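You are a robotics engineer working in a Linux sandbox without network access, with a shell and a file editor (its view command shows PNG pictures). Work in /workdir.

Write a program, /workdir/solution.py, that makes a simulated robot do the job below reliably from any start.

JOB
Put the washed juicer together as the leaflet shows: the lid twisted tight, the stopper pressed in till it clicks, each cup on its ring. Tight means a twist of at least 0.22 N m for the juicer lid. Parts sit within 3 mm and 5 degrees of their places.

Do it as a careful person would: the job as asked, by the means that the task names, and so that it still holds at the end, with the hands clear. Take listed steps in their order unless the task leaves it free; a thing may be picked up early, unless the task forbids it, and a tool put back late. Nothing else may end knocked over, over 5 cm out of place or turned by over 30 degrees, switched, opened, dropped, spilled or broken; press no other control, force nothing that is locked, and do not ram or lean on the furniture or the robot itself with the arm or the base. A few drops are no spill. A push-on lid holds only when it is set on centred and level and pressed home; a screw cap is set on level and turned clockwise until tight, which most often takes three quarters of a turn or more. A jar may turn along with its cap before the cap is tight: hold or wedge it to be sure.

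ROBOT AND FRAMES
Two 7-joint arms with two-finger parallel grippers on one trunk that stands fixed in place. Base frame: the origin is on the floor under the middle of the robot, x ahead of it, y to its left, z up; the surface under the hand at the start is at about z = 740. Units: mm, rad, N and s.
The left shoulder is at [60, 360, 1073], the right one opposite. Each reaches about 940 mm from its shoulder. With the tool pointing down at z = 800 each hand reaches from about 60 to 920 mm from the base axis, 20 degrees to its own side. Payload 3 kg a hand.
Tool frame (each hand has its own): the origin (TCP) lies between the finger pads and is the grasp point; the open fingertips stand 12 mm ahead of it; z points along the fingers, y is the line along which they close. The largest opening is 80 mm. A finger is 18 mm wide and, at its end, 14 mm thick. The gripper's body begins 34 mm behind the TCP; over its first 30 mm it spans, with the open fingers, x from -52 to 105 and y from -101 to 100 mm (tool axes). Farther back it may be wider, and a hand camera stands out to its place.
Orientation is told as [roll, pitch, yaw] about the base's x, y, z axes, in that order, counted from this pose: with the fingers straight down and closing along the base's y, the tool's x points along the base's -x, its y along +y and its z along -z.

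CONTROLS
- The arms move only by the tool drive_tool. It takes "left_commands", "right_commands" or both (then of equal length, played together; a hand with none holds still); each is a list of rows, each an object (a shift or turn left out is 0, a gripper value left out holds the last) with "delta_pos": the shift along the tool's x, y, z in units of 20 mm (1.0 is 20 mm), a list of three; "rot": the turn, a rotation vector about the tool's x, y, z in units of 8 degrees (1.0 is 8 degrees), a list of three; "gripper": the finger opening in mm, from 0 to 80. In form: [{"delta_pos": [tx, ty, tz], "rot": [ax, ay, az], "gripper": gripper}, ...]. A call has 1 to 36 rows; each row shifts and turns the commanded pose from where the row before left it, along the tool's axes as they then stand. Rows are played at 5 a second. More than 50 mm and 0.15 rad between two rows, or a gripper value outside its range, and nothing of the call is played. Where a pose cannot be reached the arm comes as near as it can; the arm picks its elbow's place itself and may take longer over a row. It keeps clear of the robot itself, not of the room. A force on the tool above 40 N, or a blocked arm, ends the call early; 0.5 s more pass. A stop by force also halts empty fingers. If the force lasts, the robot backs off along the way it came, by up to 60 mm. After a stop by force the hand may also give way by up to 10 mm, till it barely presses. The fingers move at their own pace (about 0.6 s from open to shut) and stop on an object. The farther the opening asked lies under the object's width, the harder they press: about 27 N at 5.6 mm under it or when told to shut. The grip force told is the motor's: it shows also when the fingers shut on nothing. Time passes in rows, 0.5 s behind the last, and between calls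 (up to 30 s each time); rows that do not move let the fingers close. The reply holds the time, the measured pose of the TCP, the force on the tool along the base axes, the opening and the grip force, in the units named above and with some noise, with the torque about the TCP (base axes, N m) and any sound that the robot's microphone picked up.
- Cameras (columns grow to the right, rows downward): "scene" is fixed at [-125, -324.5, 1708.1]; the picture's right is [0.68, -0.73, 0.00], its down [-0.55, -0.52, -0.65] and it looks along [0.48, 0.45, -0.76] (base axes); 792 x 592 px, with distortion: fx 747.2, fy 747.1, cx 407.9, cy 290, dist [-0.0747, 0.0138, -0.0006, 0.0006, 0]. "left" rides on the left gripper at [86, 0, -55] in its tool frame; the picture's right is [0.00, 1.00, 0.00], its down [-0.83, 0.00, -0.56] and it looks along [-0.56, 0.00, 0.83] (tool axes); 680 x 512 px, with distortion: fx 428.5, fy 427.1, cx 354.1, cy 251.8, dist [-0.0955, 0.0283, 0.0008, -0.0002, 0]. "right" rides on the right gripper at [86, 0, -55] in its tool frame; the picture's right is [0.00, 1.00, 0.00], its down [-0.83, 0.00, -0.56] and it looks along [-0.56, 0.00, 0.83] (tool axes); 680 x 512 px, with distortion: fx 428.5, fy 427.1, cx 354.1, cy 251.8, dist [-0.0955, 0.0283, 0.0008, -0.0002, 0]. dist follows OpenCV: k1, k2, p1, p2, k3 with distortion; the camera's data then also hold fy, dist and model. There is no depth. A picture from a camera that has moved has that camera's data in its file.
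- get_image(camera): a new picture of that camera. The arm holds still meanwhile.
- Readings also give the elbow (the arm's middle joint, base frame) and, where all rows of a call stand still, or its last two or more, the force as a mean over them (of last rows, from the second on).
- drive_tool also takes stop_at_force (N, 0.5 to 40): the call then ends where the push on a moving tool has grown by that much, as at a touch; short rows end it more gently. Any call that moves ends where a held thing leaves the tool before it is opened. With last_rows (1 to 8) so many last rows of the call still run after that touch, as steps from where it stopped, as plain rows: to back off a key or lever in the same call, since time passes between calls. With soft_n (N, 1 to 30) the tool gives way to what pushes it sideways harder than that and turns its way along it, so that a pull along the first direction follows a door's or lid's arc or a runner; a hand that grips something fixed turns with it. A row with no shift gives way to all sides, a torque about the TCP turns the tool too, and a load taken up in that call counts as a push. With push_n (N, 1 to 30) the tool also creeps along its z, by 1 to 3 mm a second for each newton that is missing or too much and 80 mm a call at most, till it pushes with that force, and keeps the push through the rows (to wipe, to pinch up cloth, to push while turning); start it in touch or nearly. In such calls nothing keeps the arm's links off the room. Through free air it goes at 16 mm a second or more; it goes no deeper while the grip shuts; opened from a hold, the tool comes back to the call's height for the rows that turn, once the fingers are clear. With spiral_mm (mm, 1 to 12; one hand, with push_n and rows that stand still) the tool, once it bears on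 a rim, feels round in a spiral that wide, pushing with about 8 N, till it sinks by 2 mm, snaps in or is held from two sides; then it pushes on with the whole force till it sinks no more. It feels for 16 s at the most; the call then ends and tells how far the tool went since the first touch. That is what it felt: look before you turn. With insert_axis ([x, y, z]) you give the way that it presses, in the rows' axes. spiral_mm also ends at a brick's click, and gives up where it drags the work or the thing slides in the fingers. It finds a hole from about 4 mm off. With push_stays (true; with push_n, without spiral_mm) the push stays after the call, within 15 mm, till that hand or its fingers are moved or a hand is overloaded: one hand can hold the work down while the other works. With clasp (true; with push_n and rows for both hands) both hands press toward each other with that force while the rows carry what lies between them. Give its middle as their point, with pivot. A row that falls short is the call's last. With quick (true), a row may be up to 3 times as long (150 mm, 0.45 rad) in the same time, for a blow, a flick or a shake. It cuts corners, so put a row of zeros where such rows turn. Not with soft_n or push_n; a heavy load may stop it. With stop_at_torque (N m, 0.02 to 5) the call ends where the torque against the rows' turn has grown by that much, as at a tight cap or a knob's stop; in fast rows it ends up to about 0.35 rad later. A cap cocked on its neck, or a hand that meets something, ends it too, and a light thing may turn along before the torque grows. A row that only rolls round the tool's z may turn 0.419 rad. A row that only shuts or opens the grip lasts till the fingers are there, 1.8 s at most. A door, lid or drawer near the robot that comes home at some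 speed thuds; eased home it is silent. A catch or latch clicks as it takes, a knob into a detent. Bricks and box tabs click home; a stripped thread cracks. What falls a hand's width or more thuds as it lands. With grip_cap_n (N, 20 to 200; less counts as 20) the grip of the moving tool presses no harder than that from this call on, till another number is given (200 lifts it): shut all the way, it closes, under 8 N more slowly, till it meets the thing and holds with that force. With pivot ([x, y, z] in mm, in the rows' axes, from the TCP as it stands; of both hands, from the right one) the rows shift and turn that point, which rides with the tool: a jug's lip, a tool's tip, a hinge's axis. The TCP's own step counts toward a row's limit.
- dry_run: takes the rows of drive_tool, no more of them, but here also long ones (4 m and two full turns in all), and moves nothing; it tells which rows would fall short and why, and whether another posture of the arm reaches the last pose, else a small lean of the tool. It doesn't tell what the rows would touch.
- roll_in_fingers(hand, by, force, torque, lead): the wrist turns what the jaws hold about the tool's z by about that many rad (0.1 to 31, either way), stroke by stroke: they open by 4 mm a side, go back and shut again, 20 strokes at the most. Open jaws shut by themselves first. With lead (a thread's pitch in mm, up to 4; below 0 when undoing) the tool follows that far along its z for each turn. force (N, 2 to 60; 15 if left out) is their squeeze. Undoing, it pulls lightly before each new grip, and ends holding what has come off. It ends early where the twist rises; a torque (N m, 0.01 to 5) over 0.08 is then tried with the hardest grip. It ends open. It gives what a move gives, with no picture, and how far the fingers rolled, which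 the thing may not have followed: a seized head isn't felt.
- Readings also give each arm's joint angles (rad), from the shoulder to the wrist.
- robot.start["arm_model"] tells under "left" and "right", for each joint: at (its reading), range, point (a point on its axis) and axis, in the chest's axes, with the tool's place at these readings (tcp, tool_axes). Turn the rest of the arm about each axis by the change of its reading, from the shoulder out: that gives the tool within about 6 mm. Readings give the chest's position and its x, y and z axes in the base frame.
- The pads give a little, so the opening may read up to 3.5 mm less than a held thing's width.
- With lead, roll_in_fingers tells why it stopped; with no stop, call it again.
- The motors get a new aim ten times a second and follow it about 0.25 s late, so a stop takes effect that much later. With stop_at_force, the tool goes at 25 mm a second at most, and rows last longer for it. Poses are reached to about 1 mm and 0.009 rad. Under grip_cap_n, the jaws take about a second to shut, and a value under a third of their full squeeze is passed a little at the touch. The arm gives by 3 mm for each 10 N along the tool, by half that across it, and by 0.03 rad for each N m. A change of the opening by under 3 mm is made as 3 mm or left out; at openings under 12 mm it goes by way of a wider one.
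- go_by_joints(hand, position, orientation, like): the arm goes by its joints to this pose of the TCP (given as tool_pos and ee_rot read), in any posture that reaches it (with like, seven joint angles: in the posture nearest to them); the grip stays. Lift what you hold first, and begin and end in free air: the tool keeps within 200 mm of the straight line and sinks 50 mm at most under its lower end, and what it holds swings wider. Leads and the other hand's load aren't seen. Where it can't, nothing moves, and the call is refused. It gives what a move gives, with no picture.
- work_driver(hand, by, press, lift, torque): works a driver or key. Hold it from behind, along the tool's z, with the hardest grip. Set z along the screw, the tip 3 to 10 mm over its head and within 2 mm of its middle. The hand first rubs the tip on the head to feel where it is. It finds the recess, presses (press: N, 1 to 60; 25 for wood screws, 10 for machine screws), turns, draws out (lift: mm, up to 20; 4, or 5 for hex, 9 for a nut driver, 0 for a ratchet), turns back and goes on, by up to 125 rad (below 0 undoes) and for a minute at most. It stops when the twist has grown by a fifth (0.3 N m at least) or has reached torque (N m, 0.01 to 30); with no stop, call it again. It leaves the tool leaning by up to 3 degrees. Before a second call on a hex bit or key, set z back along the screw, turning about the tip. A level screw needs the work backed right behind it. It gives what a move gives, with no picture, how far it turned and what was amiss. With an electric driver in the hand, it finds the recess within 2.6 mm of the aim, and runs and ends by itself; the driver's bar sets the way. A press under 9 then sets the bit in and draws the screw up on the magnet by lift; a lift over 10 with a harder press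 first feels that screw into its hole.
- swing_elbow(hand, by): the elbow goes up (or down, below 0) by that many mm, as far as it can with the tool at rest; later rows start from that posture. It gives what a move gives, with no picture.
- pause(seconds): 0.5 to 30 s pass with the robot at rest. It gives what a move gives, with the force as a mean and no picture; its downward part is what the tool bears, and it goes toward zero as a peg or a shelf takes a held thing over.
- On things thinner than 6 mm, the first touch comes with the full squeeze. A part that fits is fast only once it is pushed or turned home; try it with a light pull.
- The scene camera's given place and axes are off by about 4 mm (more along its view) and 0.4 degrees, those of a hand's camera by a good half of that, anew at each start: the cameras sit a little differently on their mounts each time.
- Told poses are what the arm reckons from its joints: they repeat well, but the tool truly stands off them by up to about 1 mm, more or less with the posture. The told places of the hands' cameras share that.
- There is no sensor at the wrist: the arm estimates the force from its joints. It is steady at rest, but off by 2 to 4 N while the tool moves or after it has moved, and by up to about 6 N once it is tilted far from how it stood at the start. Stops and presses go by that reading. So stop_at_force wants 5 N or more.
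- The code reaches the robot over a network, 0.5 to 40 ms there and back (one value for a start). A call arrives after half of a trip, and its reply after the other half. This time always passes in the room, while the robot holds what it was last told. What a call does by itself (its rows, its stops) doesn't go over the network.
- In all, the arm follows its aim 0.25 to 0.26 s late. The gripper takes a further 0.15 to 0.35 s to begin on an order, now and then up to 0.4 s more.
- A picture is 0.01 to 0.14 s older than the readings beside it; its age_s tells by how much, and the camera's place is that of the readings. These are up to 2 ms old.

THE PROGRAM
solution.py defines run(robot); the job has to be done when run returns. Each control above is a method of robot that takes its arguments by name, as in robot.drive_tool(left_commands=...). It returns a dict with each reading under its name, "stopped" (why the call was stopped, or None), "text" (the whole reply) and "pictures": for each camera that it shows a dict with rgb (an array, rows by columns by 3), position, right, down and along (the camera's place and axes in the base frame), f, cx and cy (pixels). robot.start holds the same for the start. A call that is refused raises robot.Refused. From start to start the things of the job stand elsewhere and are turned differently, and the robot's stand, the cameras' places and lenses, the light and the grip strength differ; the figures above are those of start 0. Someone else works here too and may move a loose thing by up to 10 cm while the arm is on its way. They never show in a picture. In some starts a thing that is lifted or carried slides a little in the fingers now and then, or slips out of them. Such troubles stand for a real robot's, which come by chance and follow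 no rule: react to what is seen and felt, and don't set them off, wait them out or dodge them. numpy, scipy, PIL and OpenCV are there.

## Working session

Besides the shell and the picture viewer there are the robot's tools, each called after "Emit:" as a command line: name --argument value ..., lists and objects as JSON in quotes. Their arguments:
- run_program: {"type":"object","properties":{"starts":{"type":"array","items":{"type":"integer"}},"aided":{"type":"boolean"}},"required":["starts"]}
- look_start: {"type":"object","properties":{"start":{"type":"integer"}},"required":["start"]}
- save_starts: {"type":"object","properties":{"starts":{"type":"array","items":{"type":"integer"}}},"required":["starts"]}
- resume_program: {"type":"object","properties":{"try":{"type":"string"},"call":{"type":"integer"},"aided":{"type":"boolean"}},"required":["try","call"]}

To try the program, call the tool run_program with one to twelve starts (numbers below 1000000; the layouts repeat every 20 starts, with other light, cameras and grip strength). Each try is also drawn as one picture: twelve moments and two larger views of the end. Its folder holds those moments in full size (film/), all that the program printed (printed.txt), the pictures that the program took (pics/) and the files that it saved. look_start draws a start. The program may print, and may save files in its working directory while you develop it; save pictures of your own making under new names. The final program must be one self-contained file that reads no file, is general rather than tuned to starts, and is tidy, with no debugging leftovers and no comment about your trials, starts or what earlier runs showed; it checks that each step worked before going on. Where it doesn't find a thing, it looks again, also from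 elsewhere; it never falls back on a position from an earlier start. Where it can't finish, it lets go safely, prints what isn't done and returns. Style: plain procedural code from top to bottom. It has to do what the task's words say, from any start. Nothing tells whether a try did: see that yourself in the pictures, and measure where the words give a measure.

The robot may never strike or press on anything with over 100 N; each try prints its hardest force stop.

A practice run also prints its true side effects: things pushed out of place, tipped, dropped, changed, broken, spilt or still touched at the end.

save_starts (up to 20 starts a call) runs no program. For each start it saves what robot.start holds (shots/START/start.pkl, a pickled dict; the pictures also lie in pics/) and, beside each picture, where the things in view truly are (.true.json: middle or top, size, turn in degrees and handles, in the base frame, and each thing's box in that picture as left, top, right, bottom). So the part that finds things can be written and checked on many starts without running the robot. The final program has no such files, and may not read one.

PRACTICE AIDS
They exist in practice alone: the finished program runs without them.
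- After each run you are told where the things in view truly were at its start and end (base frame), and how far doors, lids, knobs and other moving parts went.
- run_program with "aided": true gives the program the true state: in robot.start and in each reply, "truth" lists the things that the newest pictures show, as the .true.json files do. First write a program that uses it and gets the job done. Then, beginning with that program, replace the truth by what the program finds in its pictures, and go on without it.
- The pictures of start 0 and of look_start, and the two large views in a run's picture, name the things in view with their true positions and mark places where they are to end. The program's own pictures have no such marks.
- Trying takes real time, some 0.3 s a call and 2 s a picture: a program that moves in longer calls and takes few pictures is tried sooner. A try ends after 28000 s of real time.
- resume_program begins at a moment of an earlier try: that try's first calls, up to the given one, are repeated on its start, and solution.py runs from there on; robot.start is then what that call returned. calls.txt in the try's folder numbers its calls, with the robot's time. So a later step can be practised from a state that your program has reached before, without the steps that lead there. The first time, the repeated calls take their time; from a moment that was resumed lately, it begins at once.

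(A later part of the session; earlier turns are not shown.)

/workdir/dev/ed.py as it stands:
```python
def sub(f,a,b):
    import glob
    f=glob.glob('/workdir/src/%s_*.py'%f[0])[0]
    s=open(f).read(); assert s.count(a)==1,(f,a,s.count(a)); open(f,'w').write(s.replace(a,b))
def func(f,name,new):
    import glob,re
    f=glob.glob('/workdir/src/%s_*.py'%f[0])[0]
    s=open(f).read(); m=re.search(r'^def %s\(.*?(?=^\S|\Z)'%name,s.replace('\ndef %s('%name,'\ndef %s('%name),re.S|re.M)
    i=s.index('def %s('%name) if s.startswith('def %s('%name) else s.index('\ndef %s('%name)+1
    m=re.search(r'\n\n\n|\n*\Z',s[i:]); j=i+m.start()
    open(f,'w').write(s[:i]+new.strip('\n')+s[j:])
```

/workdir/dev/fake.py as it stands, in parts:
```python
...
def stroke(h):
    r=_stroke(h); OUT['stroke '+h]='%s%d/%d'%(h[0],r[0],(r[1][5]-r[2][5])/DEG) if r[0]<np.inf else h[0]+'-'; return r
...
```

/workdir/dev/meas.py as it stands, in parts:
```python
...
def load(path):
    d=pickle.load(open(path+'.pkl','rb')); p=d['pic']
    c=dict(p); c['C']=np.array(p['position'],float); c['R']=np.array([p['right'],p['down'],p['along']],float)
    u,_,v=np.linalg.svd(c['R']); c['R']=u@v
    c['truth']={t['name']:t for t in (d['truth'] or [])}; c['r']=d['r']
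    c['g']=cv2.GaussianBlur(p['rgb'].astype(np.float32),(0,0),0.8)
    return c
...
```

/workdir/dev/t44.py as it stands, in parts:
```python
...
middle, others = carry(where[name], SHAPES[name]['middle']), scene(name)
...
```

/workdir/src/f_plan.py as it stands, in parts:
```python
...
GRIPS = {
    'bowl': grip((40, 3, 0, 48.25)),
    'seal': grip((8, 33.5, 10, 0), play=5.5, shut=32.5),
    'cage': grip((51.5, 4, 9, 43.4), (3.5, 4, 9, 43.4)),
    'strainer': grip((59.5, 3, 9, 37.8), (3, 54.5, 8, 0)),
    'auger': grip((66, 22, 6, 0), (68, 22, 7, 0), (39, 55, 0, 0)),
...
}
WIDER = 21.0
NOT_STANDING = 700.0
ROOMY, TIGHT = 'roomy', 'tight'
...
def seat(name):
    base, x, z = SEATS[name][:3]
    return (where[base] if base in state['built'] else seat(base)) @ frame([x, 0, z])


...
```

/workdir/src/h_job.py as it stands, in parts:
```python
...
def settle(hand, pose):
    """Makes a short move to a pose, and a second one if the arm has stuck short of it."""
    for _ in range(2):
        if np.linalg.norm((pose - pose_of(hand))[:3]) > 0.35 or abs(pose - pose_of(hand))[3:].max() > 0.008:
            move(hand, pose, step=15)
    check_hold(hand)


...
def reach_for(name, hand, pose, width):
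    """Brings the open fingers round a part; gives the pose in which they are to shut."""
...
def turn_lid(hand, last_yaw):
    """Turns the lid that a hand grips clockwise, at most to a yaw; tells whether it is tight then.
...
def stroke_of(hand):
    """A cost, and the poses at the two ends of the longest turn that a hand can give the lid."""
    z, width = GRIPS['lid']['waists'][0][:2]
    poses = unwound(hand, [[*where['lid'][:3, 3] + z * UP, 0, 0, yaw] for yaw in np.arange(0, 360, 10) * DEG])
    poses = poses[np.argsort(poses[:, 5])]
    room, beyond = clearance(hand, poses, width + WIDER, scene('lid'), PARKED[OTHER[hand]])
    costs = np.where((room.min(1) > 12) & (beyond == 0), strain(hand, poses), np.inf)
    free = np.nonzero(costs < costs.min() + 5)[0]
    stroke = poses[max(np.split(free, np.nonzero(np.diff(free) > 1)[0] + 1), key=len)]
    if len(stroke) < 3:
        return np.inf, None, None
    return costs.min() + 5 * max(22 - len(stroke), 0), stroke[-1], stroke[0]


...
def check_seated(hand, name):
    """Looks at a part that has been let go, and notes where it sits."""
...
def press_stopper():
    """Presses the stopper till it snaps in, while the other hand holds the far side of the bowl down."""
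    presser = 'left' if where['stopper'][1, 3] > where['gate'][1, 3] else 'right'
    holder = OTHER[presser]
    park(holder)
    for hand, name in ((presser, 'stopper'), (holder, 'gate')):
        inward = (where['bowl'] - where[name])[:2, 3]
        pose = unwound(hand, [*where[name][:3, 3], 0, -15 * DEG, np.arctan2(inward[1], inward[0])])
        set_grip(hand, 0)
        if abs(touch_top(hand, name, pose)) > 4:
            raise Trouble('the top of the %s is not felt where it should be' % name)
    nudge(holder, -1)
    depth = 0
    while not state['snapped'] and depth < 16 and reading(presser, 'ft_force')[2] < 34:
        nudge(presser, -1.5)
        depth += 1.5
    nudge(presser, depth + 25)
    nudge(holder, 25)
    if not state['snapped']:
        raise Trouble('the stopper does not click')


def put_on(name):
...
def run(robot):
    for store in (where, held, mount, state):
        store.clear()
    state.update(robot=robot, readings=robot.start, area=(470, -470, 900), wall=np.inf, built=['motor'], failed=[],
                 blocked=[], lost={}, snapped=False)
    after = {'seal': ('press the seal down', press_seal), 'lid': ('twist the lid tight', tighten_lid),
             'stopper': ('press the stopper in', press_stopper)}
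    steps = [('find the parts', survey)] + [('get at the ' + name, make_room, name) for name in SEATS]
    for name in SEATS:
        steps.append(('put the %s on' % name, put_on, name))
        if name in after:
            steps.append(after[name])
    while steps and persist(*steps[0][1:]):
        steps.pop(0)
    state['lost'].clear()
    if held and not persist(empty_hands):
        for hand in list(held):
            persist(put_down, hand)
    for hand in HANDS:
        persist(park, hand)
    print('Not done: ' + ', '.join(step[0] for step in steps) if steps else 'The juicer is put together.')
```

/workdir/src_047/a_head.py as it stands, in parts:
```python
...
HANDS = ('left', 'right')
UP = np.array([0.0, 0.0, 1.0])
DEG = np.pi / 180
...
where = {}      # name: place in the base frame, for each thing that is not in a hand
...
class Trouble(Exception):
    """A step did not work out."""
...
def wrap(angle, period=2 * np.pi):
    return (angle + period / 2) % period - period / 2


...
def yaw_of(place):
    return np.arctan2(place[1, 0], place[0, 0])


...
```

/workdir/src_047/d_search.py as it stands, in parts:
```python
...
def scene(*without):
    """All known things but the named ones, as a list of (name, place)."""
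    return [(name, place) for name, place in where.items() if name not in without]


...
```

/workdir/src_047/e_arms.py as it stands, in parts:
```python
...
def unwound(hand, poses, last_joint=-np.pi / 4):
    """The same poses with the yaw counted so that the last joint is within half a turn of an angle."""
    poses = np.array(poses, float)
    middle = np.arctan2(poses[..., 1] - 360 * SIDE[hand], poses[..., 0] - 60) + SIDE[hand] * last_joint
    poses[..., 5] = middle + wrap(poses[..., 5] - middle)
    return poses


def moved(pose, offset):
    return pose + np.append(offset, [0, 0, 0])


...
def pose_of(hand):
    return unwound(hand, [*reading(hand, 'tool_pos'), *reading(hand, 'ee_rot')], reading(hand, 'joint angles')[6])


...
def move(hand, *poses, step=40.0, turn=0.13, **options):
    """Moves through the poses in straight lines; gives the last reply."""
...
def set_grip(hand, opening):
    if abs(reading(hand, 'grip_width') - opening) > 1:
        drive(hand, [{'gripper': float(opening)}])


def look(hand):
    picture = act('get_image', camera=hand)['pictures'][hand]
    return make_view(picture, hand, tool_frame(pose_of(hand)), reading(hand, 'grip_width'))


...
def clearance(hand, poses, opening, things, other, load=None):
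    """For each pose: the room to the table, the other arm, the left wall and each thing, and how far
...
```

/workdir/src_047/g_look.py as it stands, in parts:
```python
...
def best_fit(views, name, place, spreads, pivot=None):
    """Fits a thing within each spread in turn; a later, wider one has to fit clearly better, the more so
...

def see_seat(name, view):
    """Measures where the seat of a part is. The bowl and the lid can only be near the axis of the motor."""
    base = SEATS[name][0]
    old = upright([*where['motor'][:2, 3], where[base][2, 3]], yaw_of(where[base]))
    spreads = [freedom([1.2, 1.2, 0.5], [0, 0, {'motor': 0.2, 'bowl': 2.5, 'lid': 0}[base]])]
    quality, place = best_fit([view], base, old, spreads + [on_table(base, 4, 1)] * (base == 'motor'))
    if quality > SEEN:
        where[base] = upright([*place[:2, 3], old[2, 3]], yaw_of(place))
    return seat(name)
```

```bash
cd /workdir/dev; export OMP_NUM_THREADS=1 OPENBLAS_NUM_THREADS=1; cat > t73.py <<'E'
import glob,pickle,numpy as np,sys
for d in sorted(sum([glob.glob('/workdir/runs/%s*'%p) for p in sys.argv[1:]],[])):
    try: D=pickle.load(open(d+'/dbg.pkl','rb'))
    except Exception: continue
    sn=D['snaps']
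    if 'put_on gate' not in sn: continue
    marks=[sn[k]['n'] for k in ('put_on seal','tighten_lid','put_on gate','press_stopper','put_on hopper') if k in sn]+[10**6]
    out=[];T={};k=0
    for L in D['looks']+[dict(n=10**7,truth=None)]:
        while k<len(marks) and L['n']>marks[k]:
            if 'juicer bowl' in T and 'juicer motor' in T: out.append('%5.1f'%((T['juicer bowl']['yaw']-T['juicer motor']['yaw']+180)%360-180))
            k+=1
        for t in L['truth'] or []: T[t['name']]=t
    if not T: continue
    w=sn['put_on gate']['where']; y=lambda p:np.degrees(np.arctan2(p[1,0],p[0,0]))
    print(d[-12:],' '.join(out),'seen after lid %.1f'%((y(w['bowl'])-y(w['motor'])+180)%360-180))
E
python t73.py 04 03; grep -n "tighten_lid" -A45 ../runs/049_start352/log.txt | cut -c1-170 | tail -32
```

```text
/031_start61   1.0   0.0  -1.0  -1.0  -1.0  -2.0 seen after lid -0.5
/031_start63   0.0   0.0   0.0   0.0 seen after lid -0.5
/031_start66   0.0   0.0   0.0   0.0   0.0  -1.0 seen after lid -0.2
/031_start67  -1.0  -1.0   0.0  -1.0 seen after lid -0.6
/031_start72   0.0  -1.0   0.0  -1.0  -1.0  -1.0 seen after lid 0.1
/031_start85   1.0   1.0   0.0   0.0 seen after lid -0.3
033_start105   0.0   0.0   0.0   0.0   0.0   0.0 seen after lid 0.0
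033_start106   0.0   0.0  -1.0   1.0   1.0   1.0 seen after lid -0.2
033_start107   0.0  -1.0   0.0  -1.0  -1.0  -2.0 seen after lid -0.2
033_start110   0.0   1.0   0.0   1.0   1.0   1.0 seen after lid -0.6
033_start112   0.0   0.0  -1.0  -2.0  -2.0  -2.0 seen after lid -0.1
034_start121   0.0  -1.0   0.0  -1.0  -1.0  -1.0 seen after lid -0.4
034_start123   0.0  -1.0   0.0   0.0   0.0  -1.0 seen after lid -0.0
034_start124   1.0   0.0   0.0  -1.0  -1.0  -1.0 seen after lid -0.8
034_start128   0.0   0.0   0.0  -2.0  -2.0  -2.0 seen after lid 0.4
034_start129   0.0  -1.0   0.0   1.0   1.0   0.0 seen after lid -0.1
034_start131   0.0   0.0   1.0   1.0   1.0   1.0 seen after lid -0.4
034_start133   0.0  -1.0  -1.0  -1.0  -1.0  -2.0 seen after lid -1.2
035_start135  -1.0  -1.0  -1.0  -1.0  -1.0  -2.0 seen after lid -0.3
035_start136   1.0   0.0   0.0   0.0   0.0   0.0 seen after lid 2.3
035_start137   0.0   0.0   0.0   1.0   1.0   1.0 seen after lid 0.3
035_start138   1.0   1.0   0.0   0.0   0.0   0.0 seen after lid -0.2
035_start139   0.0   0.0  -1.0   0.0   0.0   0.0 seen after lid -0.6
035_start140   0.0   1.0   0.0   0.0   0.0   0.0 seen after lid 0.6
035_start142   1.0   1.0   0.0  -1.0  -1.0  -1.0 seen after lid -0.6
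038_start204   1.0   0.0   0.0   0.0   0.0   0.0 seen after lid -0.4
038_start205   1.0   1.0   1.0   1.0   1.0   1.0 seen after lid 1.6
038_start206  -1.0  -1.0   0.0  -1.0  -1.0  -1.0 seen after lid 0.1
038_start207   0.0   0.0   0.0  -1.0  -1.0  -2.0 seen after lid -0.5
038_start208   0.0  -1.0   0.0   0.0   0.0   0.0 seen after lid 0.3
038_start209   0.0   0.0   0.0   1.0   1.0   0.0 seen after lid -0.0
038_start210   1.0   0.0   0.0   0.0   0.0  -1.0 seen after lid 0.3
038_start211   0.0  -1.0   0.0  -1.0  -1.0  -1.0 seen after lid -0.6
039_start212   0.0   0.0   0.0  -1.0  -1.0  -1.0 seen after lid 0.1
039_start215   1.0   0.0   0.0   0.0   0.0   3.0 seen after lid -0.4
039_start217   0.0   1.0   0.0   1.0   1.0   1.0 seen after lid 0.4
039_start218   1.0   1.0   0.0   0.0   0.0  -1.0 seen after lid -0.4
039_start219   0.0  -2.0   0.0   0.0 seen after lid 0.3
040_start219   0.0   0.0   0.0  -1.0  -1.0  -2.0 seen after lid -0.6
042_start229   0.0   0.0   0.0   0.0   0.0   3.0 seen after lid 0.5
046_start234   0.0   0.0   0.0   0.0   0.0   0.0 seen after lid -0.6
046_start235   0.0   0.0   2.0   1.0   1.0   1.0 seen after lid 0.3
046_start236   1.0   1.0   0.0   0.0   0.0  -1.0 seen after lid 0.7
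046_start237   1.0   0.0   0.0   0.0   0.0   2.0 seen after lid -0.2
046_start238   0.0   0.0   1.0   1.0   1.0   0.0 seen after lid 0.6
046_start239  -1.0  -1.0   0.0   0.0   0.0  -1.0 seen after lid 0.2
046_start240   1.0   0.0   0.0  -1.0  -1.0  -2.0 seen after lid -0.3
046_start241   0.0   0.0  -1.0  -1.0  -1.0  -1.0 seen after lid -1.1
049_start252   0.0   1.0   0.0   0.0   0.0  -1.0 seen after lid 0.5
049_start272   0.0   0.0   0.0   1.0   1.0  -1.0 seen after lid 1.0
049_start292   0.0   0.0   0.0  -1.0  -1.0  -1.0 seen after lid -0.3
049_start312   0.0   0.0  -1.0  -1.0  -1.0  -1.0 seen after lid -0.0
049_start332   0.0   0.0   1.0   0.0   0.0  -1.0 seen after lid 0.7
049_start352   0.0   0.0   0.0  -1.0  -1.0  -2.0 seen after lid 0.4
469- 385  479.3      . l 16 [741.3, 106.5, 959.0] [-0.2, 0.1, 16.5] F [0.4, 2.0, 6.0] Tz 0.11 w 49.9 29.9 el 48 ey 314 q13 [0.05, 0.42]  
470- 386  483.0      . l 16 [740.7, 105.6, 957.8] [-0.2, 0.0, -37.3] F [2.5, 0.3, 3.7] Tz 0.14 w 49.9 29.9 el 65 ey 328 q13 [-0.04, 0.55]  
471- 387  486.7      . l 16 [740.6, 105.9, 956.6] [-0.2, -0.1, -90.8] F [0.1, -0.4, 5.1] Tz 0.24 w 49.7 29.7 el 82 ey 343 q13 [-0.13, 0.68]  
472- 388  489.4      . l 16 [740.4, 105.7, 956.1] [-0.1, 0.0, -114.1] F [0.4, 1.7, 0.7] Tz 0.1 w 49.9 29.9 el 89 ey 348 q13 [-0.16, 0.74]  stopped in row 9 (left hand): t
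473- 389  490.5      . l 3 [740.4, 105.6, 956.1] [-0.1, 0.0, -114.6] F [1.4, 0.0, -0.3] Tz 0.09 w 49.9 30.2 el 89 ey 348 q13 [-0.16, 0.74]  
474- 390  491.6      . l 3 [740.4, 105.7, 956.1] [-0.1, 0.0, -115.5] F [0.6, 0.4, -0.4] Tz 0.17 w 49.9 30.3 el 89 ey 348 q13 [-0.16, 0.74]  
475- 391  492.8      . l 3 [740.3, 105.5, 956.1] [-0.1, 0.0, -116.2] F [-0.5, -0.5, -0.9] Tz 0.26 w 49.9 30.0 el 90 ey 349 q13 [-0.16, 0.74]  
476- 392  493.9      . l 3 [740.4, 105.4, 956.1] [-0.1, 0.0, -116.3] F [-0.1, -0.6, -1.0] Tz 0.62 w 49.9 30.0 el 89 ey 348 q13 [-0.16, 0.74]  
477- 393  495.0      . l 3 [740.7, 105.4, 956.4] [-0.1, 0.0, -116.6] F [-0.2, -0.2, -0.9] Tz 0.94 w 49.9 29.7 el 89 ey 348 q13 [-0.16, 0.74]  
478- 394  496.2      . l 3 [740.5, 105.5, 956.4] [-0.1, 0.0, -113.6] F [-0.3, 1.2, -0.7] Tz -0.01 w 49.9 30.5 el 88 ey 347 q13 [-0.16, 0.73]  
479- 395  497.3      . l 1 [740.6, 105.5, 956.5] [-0.1, 0.0, -113.6] F [0.0, 0.7, -0.7] Tz 0.05 w 69.7 0.0 el 88 ey 347 q13 [-0.16, 0.73]  
480- 396  500.9      . l 6 [740.5, 105.6, 1031.4] [-0.1, 0.0, -113.6] F [0.8, 1.3, -1.8] Tz 0.01 w 69.7 0.1 el 77 ey 341 q13 [-0.14, 0.75]  
481- 396  500.9 check_seated left lid
482- 397  500.9    fit bowl q 0.49 moved [-0.9, -0.8, 0.2] yaw -0.4 tilt 0.0 ERR [-0.6, 0.2, 0.2] yaw 0.1 truetilt 0 age 0
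483- 397  500.9    fit lid q 0.68 moved [0.7, 0.3, 0.2] yaw 0.0 tilt 0.2 ERR [-0.4, 0.9, 0.7] yaw 0.0 truetilt 0 age 0
484- 397  500.9 ===== put_on gate cpu 117
485- 397  500.9 take gate ('right', (26.3, 27, 9, 0), -15, 0, 0, 0)
486- 397  500.9 reach_for gate right
487- 397  500.9 travel left
488- 399  503.5      . l 8 [609.9, 232.6, 1030.4] [0.0, 0.0, -56.6] F [1.3, 1.0, -0.8] Tz 0.02 w 69.7 0.1 el 23 ey 357 q13 [-0.48, 0.72]  
489- 400  505.1      . l 0 [610.3, 232.0, 1030.3] [0.0, 0.0, -56.6] F [1.0, 2.0, 0.1] Tz -0.09 w 69.7 0.0 el 6 ey 341 q13 [0.0, 0.23] J 
490- 401  507.3      . l 8 [479.4, 360.3, 1030.6] [-0.1, 0.1, 0.1] F [2.9, 1.4, -1.5] Tz 0.18 w 69.7 0.0 el 15 ey 345 q13 [-0.14, 0.13]  
491- 402  509.2      . l 6 [479.9, 359.5, 1260.6] [0.0, 0.0, -0.1] F [1.4, 1.5, -1.3] Tz 0.13 w 69.7 0.0 el 16 ey 344 q13 [-0.13, 0.1]  
492- 403  510.3      . r 1 [479.5, -360.5, 1259.7] [-0.1, -0.1, -0.4] F [1.7, 1.8, 0.0] Tz -0.24 w 47.8 0.1 el 12 ey -348 q13 [-0.1, 0.08]  
493- 403  510.3 travel right
494- 405  511.7      . r 4 [479.3, -359.9, 1138.2] [-0.1, 0.1, -0.4] F [0.6, -1.0, 0.8] Tz -0.03 w 47.8 0.0 el 12 ey -348 q13 [-0.09, 0.08]  
495- 406  513.0      . r 4 [480.1, -360.9, 1018.2] [-0.1, 0.0, -0.4] F [-0.7, 1.3, 1.3] Tz -0.02 w 47.8 0.1 el 9 ey -351 q13 [-0.09, 0.09]  
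496- 407  516.5      . r 14 [535.1, -216.0, 1017.6] [-0.3, -7.3, 100.8] F [-1.1, -0.5, 3.0] Tz -0.37 w 47.8 0.1 el 1 ey -346 q13 [0.25, 0.01]  
497- 408  519.9      . r 14 [588.2, -71.1, 1017.7] [0.0, -15.0, 202.2] F [0.0, 1.0, -0.2] Tz -0.02 w 47.8 0.1 el 15 ey -283 q13 [0.34, 0.18]  
498- 409  521.4      . r 5 [588.5, -71.3, 847.9] [0.0, -15.1, 201.9] F [-0.9, 0.6, 0.2] Tz -0.1 w 47.8 0.1 el 25 ey -266 q13 [0.33, 0.18]  
499- 410  521.4    fit gate q 0.73 moved [0.3, -0.3, 0.2] yaw 0.2 tilt 0.0 ERR [-0.2, 0.3, 0.2] yaw 0.2 truetilt 0 age 0
500- 411  523.4      . r 3 [582.4, -74.7, 817.7] [-0.1, -15.0, 201.9] F [-0.4, 0.7, 0.6] Tz 0.0 w 47.8 0.0 el 22 ey -260 q13 [0.36, 0.15]  
```

```bash
cd /workdir/dev; export OMP_NUM_THREADS=1 OPENBLAS_NUM_THREADS=1; grep -n "see_seat" ../src/*.py *.py | grep -v "^t[0-9]"; cat > _e.py <<'E'
from ed import *
sub('g','def see_seat(name, view):','def see_seat(name, *views):')
sub('g','best_fit([view], base, old, spreads','best_fit(views, base, old, spreads')
func('h','tighten_lid','''
def reach_for_lid():
    """Brings the hand that can best turn the lid round its tube; gives it and the two ends of its stroke."""
    hand = min(HANDS, key=lambda hand: stroke_of(hand)[0])
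    cost, first, last = stroke_of(hand)
    if cost == np.inf:
        raise Trouble('no room to turn the lid')
    return hand, reach_for('lid', hand, first, LID_WIDTH), last


def ease_off_lid(hand, angle):
    """Turns the lid, and the bowl with it, by a little, and opens the fingers."""
    move(hand, pose_of(hand) + [0, 0, 0, 0, 0, angle], turn=0.03)
    set_grip(hand, LID_WIDTH + WIDER)


def tighten_lid():
    """Screws the lid down, stroke by stroke. The bowl turns along to the side of its notch; once the
    lid is tight, both are turned back to the middle."""
    hand, pose, last = reach_for_lid()
    for _ in range(8):
        settle(hand, pose)
        set_grip(hand, 0)
        tight = turn_lid(hand, last[5])
        pose[:3] = pose_of(hand)[:3]
        ease_off_lid(hand, (4.5 if tight else 1) * DEG)
        if tight:
            break
        move(hand, pose, turn=0.4)
    move(hand, moved(pose_of(hand), 75 * UP), step=15, stop_at_force=12)
    where['lid'][2, 3] = seat('lid')[2, 3]
    if not tight:
        raise Trouble('the lid does not get tight')
    check_seated(hand, 'lid')


def square_bowl():
    """The bowl has play in its notch. If its outlets have swung to one side, turns it back by the lid."""
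    swung = wrap(yaw_of(where['bowl']) - yaw_of(where['motor']))
    if abs(swung) > 1 * DEG:
        hand, pose, _ = reach_for_lid()
        settle(hand, pose)
        set_grip(hand, 0)
        ease_off_lid(hand, np.clip(-swung, -3 * DEG, 3 * DEG))
        move(hand, moved(pose_of(hand), 75 * UP), step=15, stop_at_force=12)
        check_seated(hand, 'lid')
''')
sub('h','''    z, width = GRIPS['lid']['waists'][0][:2]
    poses = unwound(hand, [[*where['lid'][:3, 3] + z * UP, 0, 0, yaw] for yaw in np.arange(0, 360, 10) * DEG])
''','''    poses = unwound(hand, [[*where['lid'][:3, 3] + LID_HEIGHT * UP, 0, 0, yaw] for yaw in np.arange(0, 360, 10) * DEG])
''')
sub('h',"clearance(hand, poses, width + WIDER, scene('lid')","clearance(hand, poses, LID_WIDTH + WIDER, scene('lid')")
sub('f','''WIDER = 21.0
''','''LID_HEIGHT, LID_WIDTH = GRIPS['lid']['waists'][0][:2]
WIDER = 21.0
''')
sub('h','''        raise Trouble('the stopper does not click')
''','''        raise Trouble('the stopper does not click')
    see_seat('stopper', look(presser), look(holder))
''')
sub('h','''    after = {'seal': ('press the seal down', press_seal), 'lid': ('twist the lid tight', tighten_lid),
             'stopper': ('press the stopper in', press_stopper)}
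''','''    after = {'seal': [('press the seal down', press_seal)], 'lid': [('twist the lid tight', tighten_lid)],
             'stopper': [('press the stopper in', press_stopper), ('square the bowl', square_bowl)]}
''')
sub('h','''        steps.append(('put the %s on' % name, put_on, name))
        if name in after:
            steps.append(after[name])
''','''        steps += [('put the %s on' % name, put_on, name)] + after.get(name, [])
''')
E
python _e.py; grep -n "def fit" -A50 ../src/c_vision.py | head -90; timeout 300 python fake.py 20 32 | cut -c1-300
```

```text
../src/g_look.py:207:def see_seat(name, view):
../src/h_job.py:167:    return aim(hand, see_seat(name, view), pose)
../src/h_job.py:290:    see_seat(name, view)
165:def fit(views, name, place, others, spread, pivot=None, starts=120):
166-    """Moves a thing, within the spread, till its edges lie on those of the views. Gives its new place,
167-    the shares of its edges and colours that the views bear out, and the count of the edges' points."""
168-    pivot = place[:3, 3] if pivot is None else pivot
169-    motion, best, size = np.eye(4), np.zeros(spread.shape[1]), spread.shape[1]
170-    for scatter, widths in ((1.2, (4, 3, 2, 1.5, 1, 1)), (0.25, (2, 1.5, 1, 1, 1))):
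171-        models = [expected(view, name, motion @ place, others, carry(motion, pivot)) for view in views]
172-        models = [model for model in models if len(model['pixels']) > 5]
173-        count = sum(len(model['pixels']) for model in models)
174-        if not models:
175-            return dict(place=motion @ place, edges=0.0, colour=0.0, count=0, models=[])
176-        weight = min(0.5, 8 / count ** 0.5)
177-        tries = scatter * rng.standard_normal((starts if scatter > 1 else starts // 4, size))
178-        tries[0] = 0
179-        for width in widths:
180-            normal, pull = np.eye(size), -(best + tries)
181-            for model in models:
182-                rates = np.einsum('ni,nij->nj', model['normals'], model['rates']) @ spread
183-                across, apart = misses(model, tries @ spread.T)
184-                slack = width * model['slack']
185-                trust = weight * np.exp(-0.5 * (apart / slack) ** 2) / model['slack'] ** 2
186-                normal = normal + np.tensordot(trust, rates[:, :, None] * rates[:, None], 1)
187-                pull = pull + (trust * across) @ rates
188-            tries = tries + np.linalg.solve(normal, pull[..., None])[..., 0]
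189-        twists = tries @ spread.T
190-        edges = sum(np.exp(-0.5 * (misses(m, twists)[1] / m['slack']) ** 2).sum(1) for m in models)
191-        colour = sum(colours_met(m, twists) for m in models)
192-        k = np.argmax(weight * (edges + 0.3 * colour) - 0.5 * ((best + tries) ** 2).sum(1))
193-        best, motion = best + tries[k], shifted(twists[k], carry(motion, pivot)) @ motion
194-    spots = sum(len(model['spots']) for model in models)
195-    return dict(place=motion @ place, edges=edges[k] / count, colour=(colour[k] + 0.5) / (spots + 1), count=count,
196-                models=models, twist=twists[k])
197-
198-
20 bow:l6 sea:l53 cag:l83 str:l26 aug:l74 lid:l22 RELAY( gat:l12 ->[542, -75]) gat:r19 sto:l121 hop:r6 pus:l24 pul:r35 jui:l39 [The juicer is put together.] l0/280 r0/270 rows 1387 13s
32 RELAY( bow:l1659 ->[832, 379]) bow:l17 sea:l53 cag:l10 str:l22 RELAY( aug:r22 ->[512, -21]) aug:l23 RELAY( lid:r9 ->[532, 139]) lid:l6 gat:r36 RELAY( sto:r15 ->[612, -21]) sto:l13 RELAY( hop:r6 ->[512, -41]) hop:l6 pus:l55 pul:r50 jui:l47 [The juicer is put together.] l0/270 r- rows 1823 19s
```

```bash
cd /workdir; python dev/build.py
```

```text
1996 lines
```

Emit:
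run_program --starts '[254,255,256,257,258,259]' --aided true

```text
start 254: the program ran to its end; ended at 874 s after 668 calls; force stops 0; side effects: none; picture: runs/050_start254/film.png
truly, at the start (base frame, mm): juicer motor middle [596.0, -10.0, 803.0], turned -92.0 degrees; juicer bowl middle [688.0, 264.0, 765.0], turned -82.0 degrees; shaft seal middle [702.0, 88.0, 746.0], turned -89.0 degrees; sweeper cage middle [444.0, 267.0, 767.0], turned 85.0 degrees; juice strainer middle [476.0, 390.0, 772.0], turned -35.0 degrees; juicer auger middle [443.0, -148.0, 777.0], turned -7.0 degrees; feed hopper middle [772.0, -332.0, 762.0], turned -25.0 degrees; food pusher middle [419.0, -298.0, 784.0], turned 115.0 degrees; pulp gate middle [526.0, 159.0, 756.0], turned -98.0 degrees; juice cup middle [842.0, 354.0, 778.0], turned 23.0 degrees; pulp cup middle [553.0, -392.0, 778.0], turned -152.0 degrees; juicer lid middle [613.0, -253.0, 787.0], turned -136.0 degrees; spout stopper middle [558.0, 199.0, 752.0], turned -15.0 degrees; stopper block middle [485.0, 0.0, 749.0], turned -90.0 degrees
truly, at the end (base frame, mm): juicer motor middle [596.0, -10.0, 803.0], turned -92.0 degrees; juicer bowl middle [592.0, -7.0, 860.0], turned -92.0 degrees; sweeper cage middle [595.0, -9.0, 866.0], turned 144.0 degrees; juice strainer middle [595.0, -9.0, 871.0], turned -81.0 degrees; juicer auger middle [596.0, -10.0, 885.0], turned -36.0 degrees; feed hopper middle [595.0, -9.0, 980.0], turned 3.0 degrees; food pusher middle [595.0, -10.0, 972.0], turned 113.0 degrees; pulp gate middle [593.0, -92.0, 864.0], turned -91.0 degrees; juice cup middle [599.0, 90.0, 785.0], turned -99.0 degrees; pulp cup middle [593.0, -111.0, 785.0], turned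 103.0 degrees; juicer lid middle [596.0, -10.0, 922.0], turned 42.0 degrees; spout stopper middle [598.0, 79.0, 865.0], turned 0.0 degrees
Trouble: the bowl is not where it was
The juicer is put together.
calls 668 looks 102 cpu 178

start 255: the program ran to its end; ended at 741 s after 609 calls; force stops 0; side effects: none; picture: runs/050_start255/film.png
truly, at the start (base frame, mm): juicer motor middle [512.0, 59.0, 803.0], turned -90.0 degrees; juicer bowl middle [568.0, 322.0, 765.0], turned -2.0 degrees; shaft seal middle [603.0, -125.0, 746.0], turned 74.0 degrees; sweeper cage middle [351.0, 298.0, 767.0], turned -47.0 degrees; juice strainer middle [446.0, 450.0, 772.0], turned 127.0 degrees; juicer auger middle [354.0, -188.0, 777.0], turned -178.0 degrees; feed hopper middle [577.0, -359.0, 762.0], turned -142.0 degrees; food pusher middle [386.0, -60.0, 784.0], turned 165.0 degrees; pulp gate middle [407.0, -154.0, 756.0], turned 0.0 degrees; juice cup middle [662.0, 505.0, 778.0], turned 25.0 degrees; pulp cup middle [424.0, -333.0, 778.0], turned 97.0 degrees; juicer lid middle [489.0, -179.0, 787.0], turned 86.0 degrees; spout stopper middle [341.0, 132.0, 752.0], turned -141.0 degrees; stopper block middle [385.0, 50.0, 749.0], turned -90.0 degrees
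truly, at the end (base frame, mm): juicer motor middle [512.0, 59.0, 803.0], turned -90.0 degrees; juicer bowl middle [508.0, 62.0, 860.0], turned -90.0 degrees; sweeper cage middle [512.0, 59.0, 866.0], turned -107.0 degrees; juice strainer middle [513.0, 59.0, 871.0], turned 67.0 degrees; juicer auger middle [512.0, 59.0, 885.0], turned 156.0 degrees; feed hopper middle [512.0, 59.0, 980.0], turned 129.0 degrees; food pusher middle [512.0, 59.0, 971.0], turned 164.0 degrees; pulp gate middle [512.0, -23.0, 864.0], turned -90.0 degrees; juice cup middle [511.0, 158.0, 785.0], turned -170.0 degrees; pulp cup middle [513.0, -41.0, 785.0], turned 22.0 degrees; juicer lid middle [512.0, 59.0, 922.0], turned -94.0 degrees; spout stopper middle [512.0, 148.0, 865.0], turned -77.0 degrees
The juicer is put together.
calls 609 looks 89 cpu 106

start 256: the program ran to its end; ended at 708 s after 562 calls; force stops 0; side effects: none; picture: runs/050_start256/film.png
truly, at the start (base frame, mm): juicer motor middle [605.0, 7.0, 803.0], turned -93.0 degrees; juicer bowl middle [638.0, 302.0, 765.0], turned -93.0 degrees; shaft seal middle [733.0, -19.0, 746.0], turned 0.0 degrees; sweeper cage middle [479.0, 252.0, 767.0], turned -151.0 degrees; juice strainer middle [777.0, 427.0, 772.0], turned 17.0 degrees; juicer auger middle [430.0, -142.0, 777.0], turned 84.0 degrees; feed hopper middle [840.0, -284.0, 762.0], turned 9.0 degrees; food pusher middle [471.0, -244.0, 784.0], turned -120.0 degrees; pulp gate middle [410.0, 35.0, 756.0], turned -29.0 degrees; juice cup middle [460.0, 366.0, 778.0], turned 104.0 degrees; pulp cup middle [433.0, -391.0, 778.0], turned -161.0 degrees; juicer lid middle [631.0, -228.0, 787.0], turned -4.0 degrees; spout stopper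 middle [472.0, 71.0, 752.0], turned 122.0 degrees; stopper block middle [485.0, 0.0, 749.0], turned -90.0 degrees; juicer leaflet middle [898.0, 54.0, 873.0], turned -96.0 degrees
truly, at the end (base frame, mm): juicer motor middle [605.0, 7.0, 803.0], turned -93.0 degrees; juicer bowl middle [600.0, 10.0, 860.0], turned -93.0 degrees; sweeper cage middle [605.0, 7.0, 866.0], turned 158.0 degrees; juice strainer middle [605.0, 7.0, 871.0], turned 44.0 degrees; juicer auger middle [604.0, 7.0, 885.0], turned 83.0 degrees; feed hopper middle [604.0, 7.0, 980.0], turned 81.0 degrees; food pusher middle [603.0, 7.0, 972.0], turned -125.0 degrees; pulp gate middle [600.0, -75.0, 864.0], turned -94.0 degrees; juice cup middle [609.0, 106.0, 785.0], turned -169.0 degrees; pulp cup middle [600.0, -94.0, 785.0], turned 91.0 degrees; juicer lid middle [604.0, 7.0, 922.0], turned 174.0 degrees; spout stopper middle [609.0, 96.0, 865.0], turned 16.0 degrees
The juicer is put together.
calls 562 looks 84 cpu 107

start 257: the program ran to its end; ended at 798 s after 640 calls; force stops 0; side effects: none; picture: runs/050_start257/film.png
truly, at the start (base frame, mm): juicer motor middle [626.0, -43.0, 803.0], turned 100.0 degrees; juicer bowl middle [691.0, 247.0, 765.0], turned -84.0 degrees; shaft seal middle [508.0, 333.0, 746.0], turned -140.0 degrees; sweeper cage middle [559.0, 217.0, 767.0], turned 86.0 degrees; juice strainer middle [450.0, 119.0, 772.0], turned -86.0 degrees; juicer auger middle [437.0, -207.0, 777.0], turned 110.0 degrees; feed hopper middle [861.0, -362.0, 762.0], turned 70.0 degrees; food pusher middle [412.0, -5.0, 784.0], turned -86.0 degrees; pulp gate middle [418.0, -103.0, 756.0], turned -102.0 degrees; juice cup middle [573.0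, 447.0, 778.0], turned -120.0 degrees; pulp cup middle [454.0, -382.0, 778.0], turned 178.0 degrees; juicer lid middle [591.0, -349.0, 787.0], turned -6.0 degrees; spout stopper middle [437.0, 218.0, 752.0], turned -64.0 degrees; juicer leaflet middle [907.0, -4.0, 873.0], turned -83.0 degrees; stopper block middle [485.0, 0.0, 749.0], turned -90.0 degrees
truly, at the end (base frame, mm): juicer motor middle [626.0, -43.0, 803.0], turned 100.0 degrees; juicer bowl middle [630.0, -45.0, 860.0], turned 100.0 degrees; sweeper cage middle [626.0, -44.0, 866.0], turned 125.0 degrees; juice strainer middle [626.0, -44.0, 871.0], turned -17.0 degrees; juicer auger middle [626.0, -43.0, 885.0], turned 106.0 degrees; feed hopper middle [625.0, -43.0, 980.0], turned 168.0 degrees; food pusher middle [625.0, -43.0, 972.0], turned -76.0 degrees; pulp gate middle [611.0, 38.0, 864.0], turned 101.0 degrees; juice cup middle [644.0, -140.0, 785.0], turned 145.0 degrees; pulp cup middle [609.0, 55.0, 785.0], turned -82.0 degrees; juicer lid middle [626.0, -43.0, 922.0], turned -176.0 degrees; spout stopper middle [641.0, -130.0, 865.0], turned 5.0 degrees
The juicer is put together.
calls 640 looks 96 cpu 133

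start 258: the program ran to its end; ended at 728 s after 568 calls; force stops 0; side effects: none; picture: runs/050_start258/film.png
truly, at the start (base frame, mm): juicer motor middle [568.0, 31.0, 803.0], turned -80.0 degrees; juicer bowl middle [610.0, 300.0, 765.0], turned 180.0 degrees; shaft seal middle [440.0, -34.0, 746.0], turned -92.0 degrees; sweeper cage middle [434.0, 300.0, 767.0], turned -58.0 degrees; juice strainer middle [381.0, 147.0, 772.0], turned -89.0 degrees; juicer auger middle [546.0, -320.0, 777.0], turned -113.0 degrees; feed hopper middle [713.0, -341.0, 762.0], turned -87.0 degrees; food pusher middle [434.0, -350.0, 784.0], turned -51.0 degrees; pulp gate middle [489.0, -226.0, 756.0], turned -31.0 degrees; juice cup middle [674.0, 487.0, 778.0], turned 34.0 degrees; pulp cup middle [380.0, -198.0, 778.0], turned 164.0 degrees; juicer lid middle [607.0, -194.0, 787.0], turned 178.0 degrees; spout stopper middle [416.0, -86.0, 752.0], turned -18.0 degrees; stopper block middle [435.0, 50.0, 749.0], turned -90.0 degrees; juicer leaflet middle [858.0, 23.0, 873.0], turned -95.0 degrees
truly, at the end (base frame, mm): juicer motor middle [568.0, 31.0, 803.0], turned -80.0 degrees; juicer bowl middle [563.0, 34.0, 860.0], turned -79.0 degrees; sweeper cage middle [566.0, 31.0, 866.0], turned -107.0 degrees; juice strainer middle [567.0, 32.0, 871.0], turned -108.0 degrees; juicer auger middle [568.0, 31.0, 885.0], turned -135.0 degrees; feed hopper middle [567.0, 32.0, 980.0], turned -32.0 degrees; food pusher middle [567.0, 32.0, 971.0], turned -42.0 degrees; pulp gate middle [582.0, -49.0, 864.0], turned -78.0 degrees; juice cup middle [550.0, 129.0, 785.0], turned -165.0 degrees; pulp cup middle [586.0, -68.0, 785.0], turned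 85.0 degrees; juicer lid middle [567.0, 32.0, 922.0], turned 9.0 degrees; spout stopper middle [551.0, 118.0, 865.0], turned 23.0 degrees
The juicer is put together.
calls 568 looks 87 cpu 138

start 259: the program ran to its end; ended at 778 s after 609 calls; force stops 0; side effects: none; picture: runs/050_start259/film.png
truly, at the start (base frame, mm): juicer motor middle [560.0, 56.0, 803.0], turned -81.0 degrees; juicer bowl middle [681.0, 389.0, 765.0], turned -8.0 degrees; shaft seal middle [309.0, 1.0, 746.0], turned -100.0 degrees; sweeper cage middle [462.0, 287.0, 767.0], turned -7.0 degrees; juice strainer middle [331.0, 274.0, 772.0], turned -83.0 degrees; juicer auger middle [393.0, -256.0, 777.0], turned 169.0 degrees; feed hopper middle [657.0, -364.0, 762.0], turned 133.0 degrees; food pusher middle [397.0, -46.0, 784.0], turned -91.0 degrees; pulp gate middle [293.0, -326.0, 756.0], turned 136.0 degrees; juice cup middle [493.0, 429.0, 778.0], turned -28.0 degrees; pulp cup middle [419.0, -409.0, 778.0], turned -98.0 degrees; juicer lid middle [540.0, -192.0, 787.0], turned 23.0 degrees; spout stopper middle [662.0, 277.0, 752.0], turned 50.0 degrees; juicer leaflet middle [788.0, 12.0, 873.0], turned -95.0 degrees
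truly, at the end (base frame, mm): juicer motor middle [560.0, 56.0, 803.0], turned -81.0 degrees; juicer bowl middle [555.0, 59.0, 860.0], turned -81.0 degrees; sweeper cage middle [559.0, 56.0, 866.0], turned -42.0 degrees; juice strainer middle [559.0, 57.0, 871.0], turned -120.0 degrees; juicer auger middle [560.0, 56.0, 885.0], turned 165.0 degrees; feed hopper middle [559.0, 57.0, 980.0], turned -158.0 degrees; food pusher middle [559.0, 57.0, 971.0], turned -81.0 degrees; pulp gate middle [572.0, -24.0, 864.0], turned 98.0 degrees; juice cup middle [545.0, 155.0, 785.0], turned 102.0 degrees; pulp cup middle [576.0, -43.0, 785.0], turned 137.0 degrees; juicer lid middle [559.0, 57.0, 922.0], turned -149.0 degrees; spout stopper middle [546.0, 144.0, 865.0], turned 45.0 degrees
Trouble: the lid is not where it was
The juicer is put together.
calls 609 looks 92 cpu 134
```

```bash
cd /workdir; for d in runs/050_*; do echo $d; grep -v '      \. ' $d/log.txt | grep -B1 -A9 "===== square_bowl" | grep -v "travel" | awk '/put_on hopper/{exit} {print}' | cut -c1-150; done; python dev/t73.py 050
```

```text
runs/050_start254
 492  648.2    fit bowl q 0.39 moved [-0.6, 0.3, 1.0] yaw -0.5 tilt 0.0 ERR [0.7, 0.3, 1.0] yaw -0.7 truetilt 0 age 0
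 492  648.2 ===== square_bowl cpu 169
 492  648.2 reach_for lid left
 506  665.6    fit lid q 0.57 moved [-0.5, 1.0, 0.6] yaw 0.0 tilt 0.0 ERR [-0.5, -1.1, 1.1] yaw 0.0 truetilt 0 age 0
 509  670.0    fit lid q 0.59 moved [-0.1, 0.1, 0.8] yaw 0.0 tilt 0.0 ERR [-0.6, -1.0, 1.3] yaw 0.0 truetilt 0 age 0
 515  679.2 check_seated left lid
 516  679.2    fit bowl q 0.27 moved [-0.1, 1.6, 0.2] yaw 1.8 tilt 0.0 ERR [1.1, 1.5, 0.2] yaw 0.1 truetilt 0 age 0
 516  679.2    fit lid q 0.57 moved [-0.2, -2.7, 1.0] yaw 0.0 tilt 0.1 ERR [-0.1, -1.1, 1.5] yaw 0.0 truetilt 0 age 0
runs/050_start255
 435  522.2    fit bowl q 0.43 moved [-0.3, -0.2, 0.9] yaw -0.9 tilt 0.0 ERR [0.8, -1.1, 0.9] yaw -0.4 truetilt 0 age 0
 435  522.2 ===== square_bowl cpu 96
 435  522.2 reach_for lid left
 448  538.7    fit lid q 0.54 moved [-0.6, 0.4, 0.4] yaw 0.0 tilt 0.0 ERR [0.2, -0.3, 0.9] yaw 0.0 truetilt 0 age 0
 451  543.3    fit lid q 0.53 moved [-0.4, 0.3, 0.3] yaw 0.0 tilt 0.0 ERR [-0.3, -0.0, 0.8] yaw 0.0 truetilt 0 age 0
 457  552.1 check_seated left lid
 458  552.1    fit bowl q 0.35 moved [-1.1, 1.3, -0.2] yaw 0.8 tilt 0.0 ERR [-0.0, 0.4, -0.2] yaw -0.6 truetilt 0 age 0
 458  552.1    fit lid q 0.54 moved [0.7, -0.7, 0.5] yaw 0.0 tilt 0.2 ERR [-0.2, -0.2, 1.0] yaw 0.0 truetilt 0 age 0
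runs/050_start256
 397  502.7    fit bowl q 0.47 moved [-0.4, -1.0, 1.4] yaw -0.0 tilt 0.0 ERR [1.0, -1.3, 1.4] yaw 0.1 truetilt 0 age 0
 397  502.7 ===== square_bowl cpu 97
 397  502.7 reach_for lid left
 411  521.1    fit lid q 0.62 moved [-0.0, 0.9, 0.7] yaw 0.0 tilt 0.0 ERR [0.1, -0.1, 1.2] yaw 0.0 truetilt 0 age 0
 414  525.6    fit lid q 0.64 moved [-0.2, -0.1, 0.9] yaw 0.0 tilt 0.0 ERR [-0.1, -0.2, 1.4] yaw 0.0 truetilt 0 age 0
 420  534.2 check_seated left lid
 421  534.2    fit bowl q 0.28 moved [0.1, 0.7, 0.4] yaw 0.3 tilt 0.0 ERR [0.5, 0.3, 0.4] yaw -0.7 truetilt 0 age 0
 421  534.2    fit lid q 0.62 moved [-0.4, -0.2, 1.1] yaw 0.0 tilt 0.3 ERR [0.1, 0.1, 1.6] yaw 0.0 truetilt 0 age 0
runs/050_start257
 459  572.7    fit bowl q 0.44 moved [-0.5, 1.5, 0.7] yaw 1.1 tilt 0.0 ERR [-1.0, 1.9, 0.7] yaw 0.2 truetilt 0 age 0
 459  572.7 ===== square_bowl cpu 122
runs/050_start258
 421  546.1    fit bowl q 0.49 moved [0.6, -1.0, 0.7] yaw 0.3 tilt 0.0 ERR [0.6, -1.4, 0.7] yaw 0.1 truetilt 0 age 0
 421  546.1 ===== square_bowl cpu 130
runs/050_start259
 454  582.1    fit bowl q 0.49 moved [0.4, -0.2, 0.6] yaw 0.7 tilt 0.0 ERR [1.7, -0.3, 0.6] yaw 0.3 truetilt 0 age 0
 454  582.1 ===== square_bowl cpu 126
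050_start254   1.0   1.0   0.0  -1.0   0.0   0.0 seen after lid -0.7
050_start255   0.0  -1.0   0.0   0.0   0.0   0.0 seen after lid 0.3
050_start256   1.0   1.0   0.0  -1.0   0.0   0.0 seen after lid 0.2
050_start257   0.0   1.0   0.0   0.0   0.0   0.0 seen after lid -0.3
050_start258   1.0   0.0   1.0   1.0   1.0   1.0 seen after lid -0.2
050_start259   0.0   0.0   0.0   0.0   0.0   0.0 seen after lid -0.1
```

View /workdir/runs/050_start257/film.png

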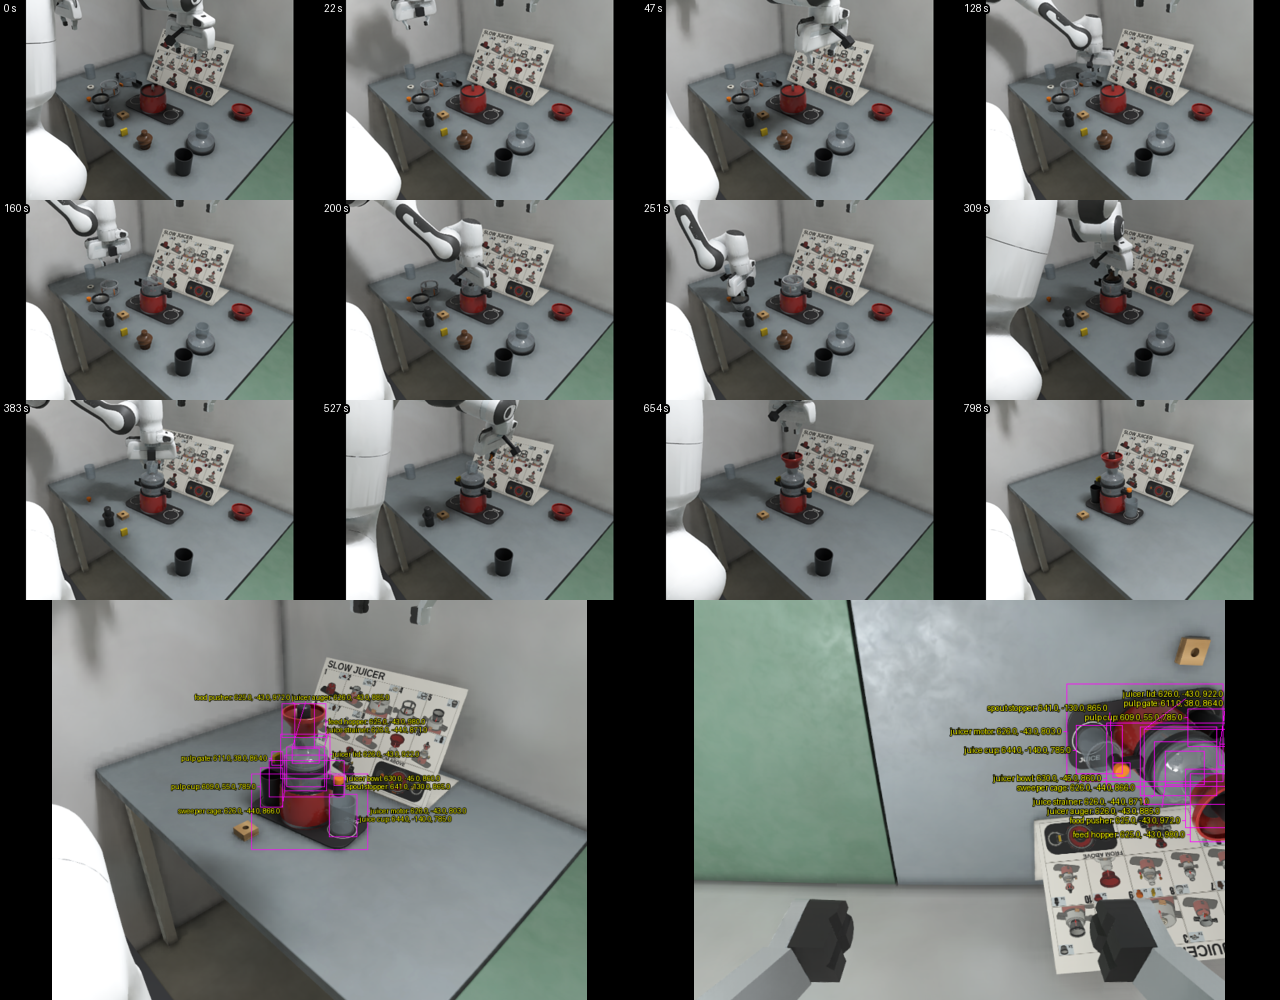

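```bash
cd /workdir; python dev/build.py final; cp solution.py solution_051.py; rm -rf src_051; cp -r src src_051; awk 'length>120' solution.py | wc -l
```

```text
1918 lines
0
```

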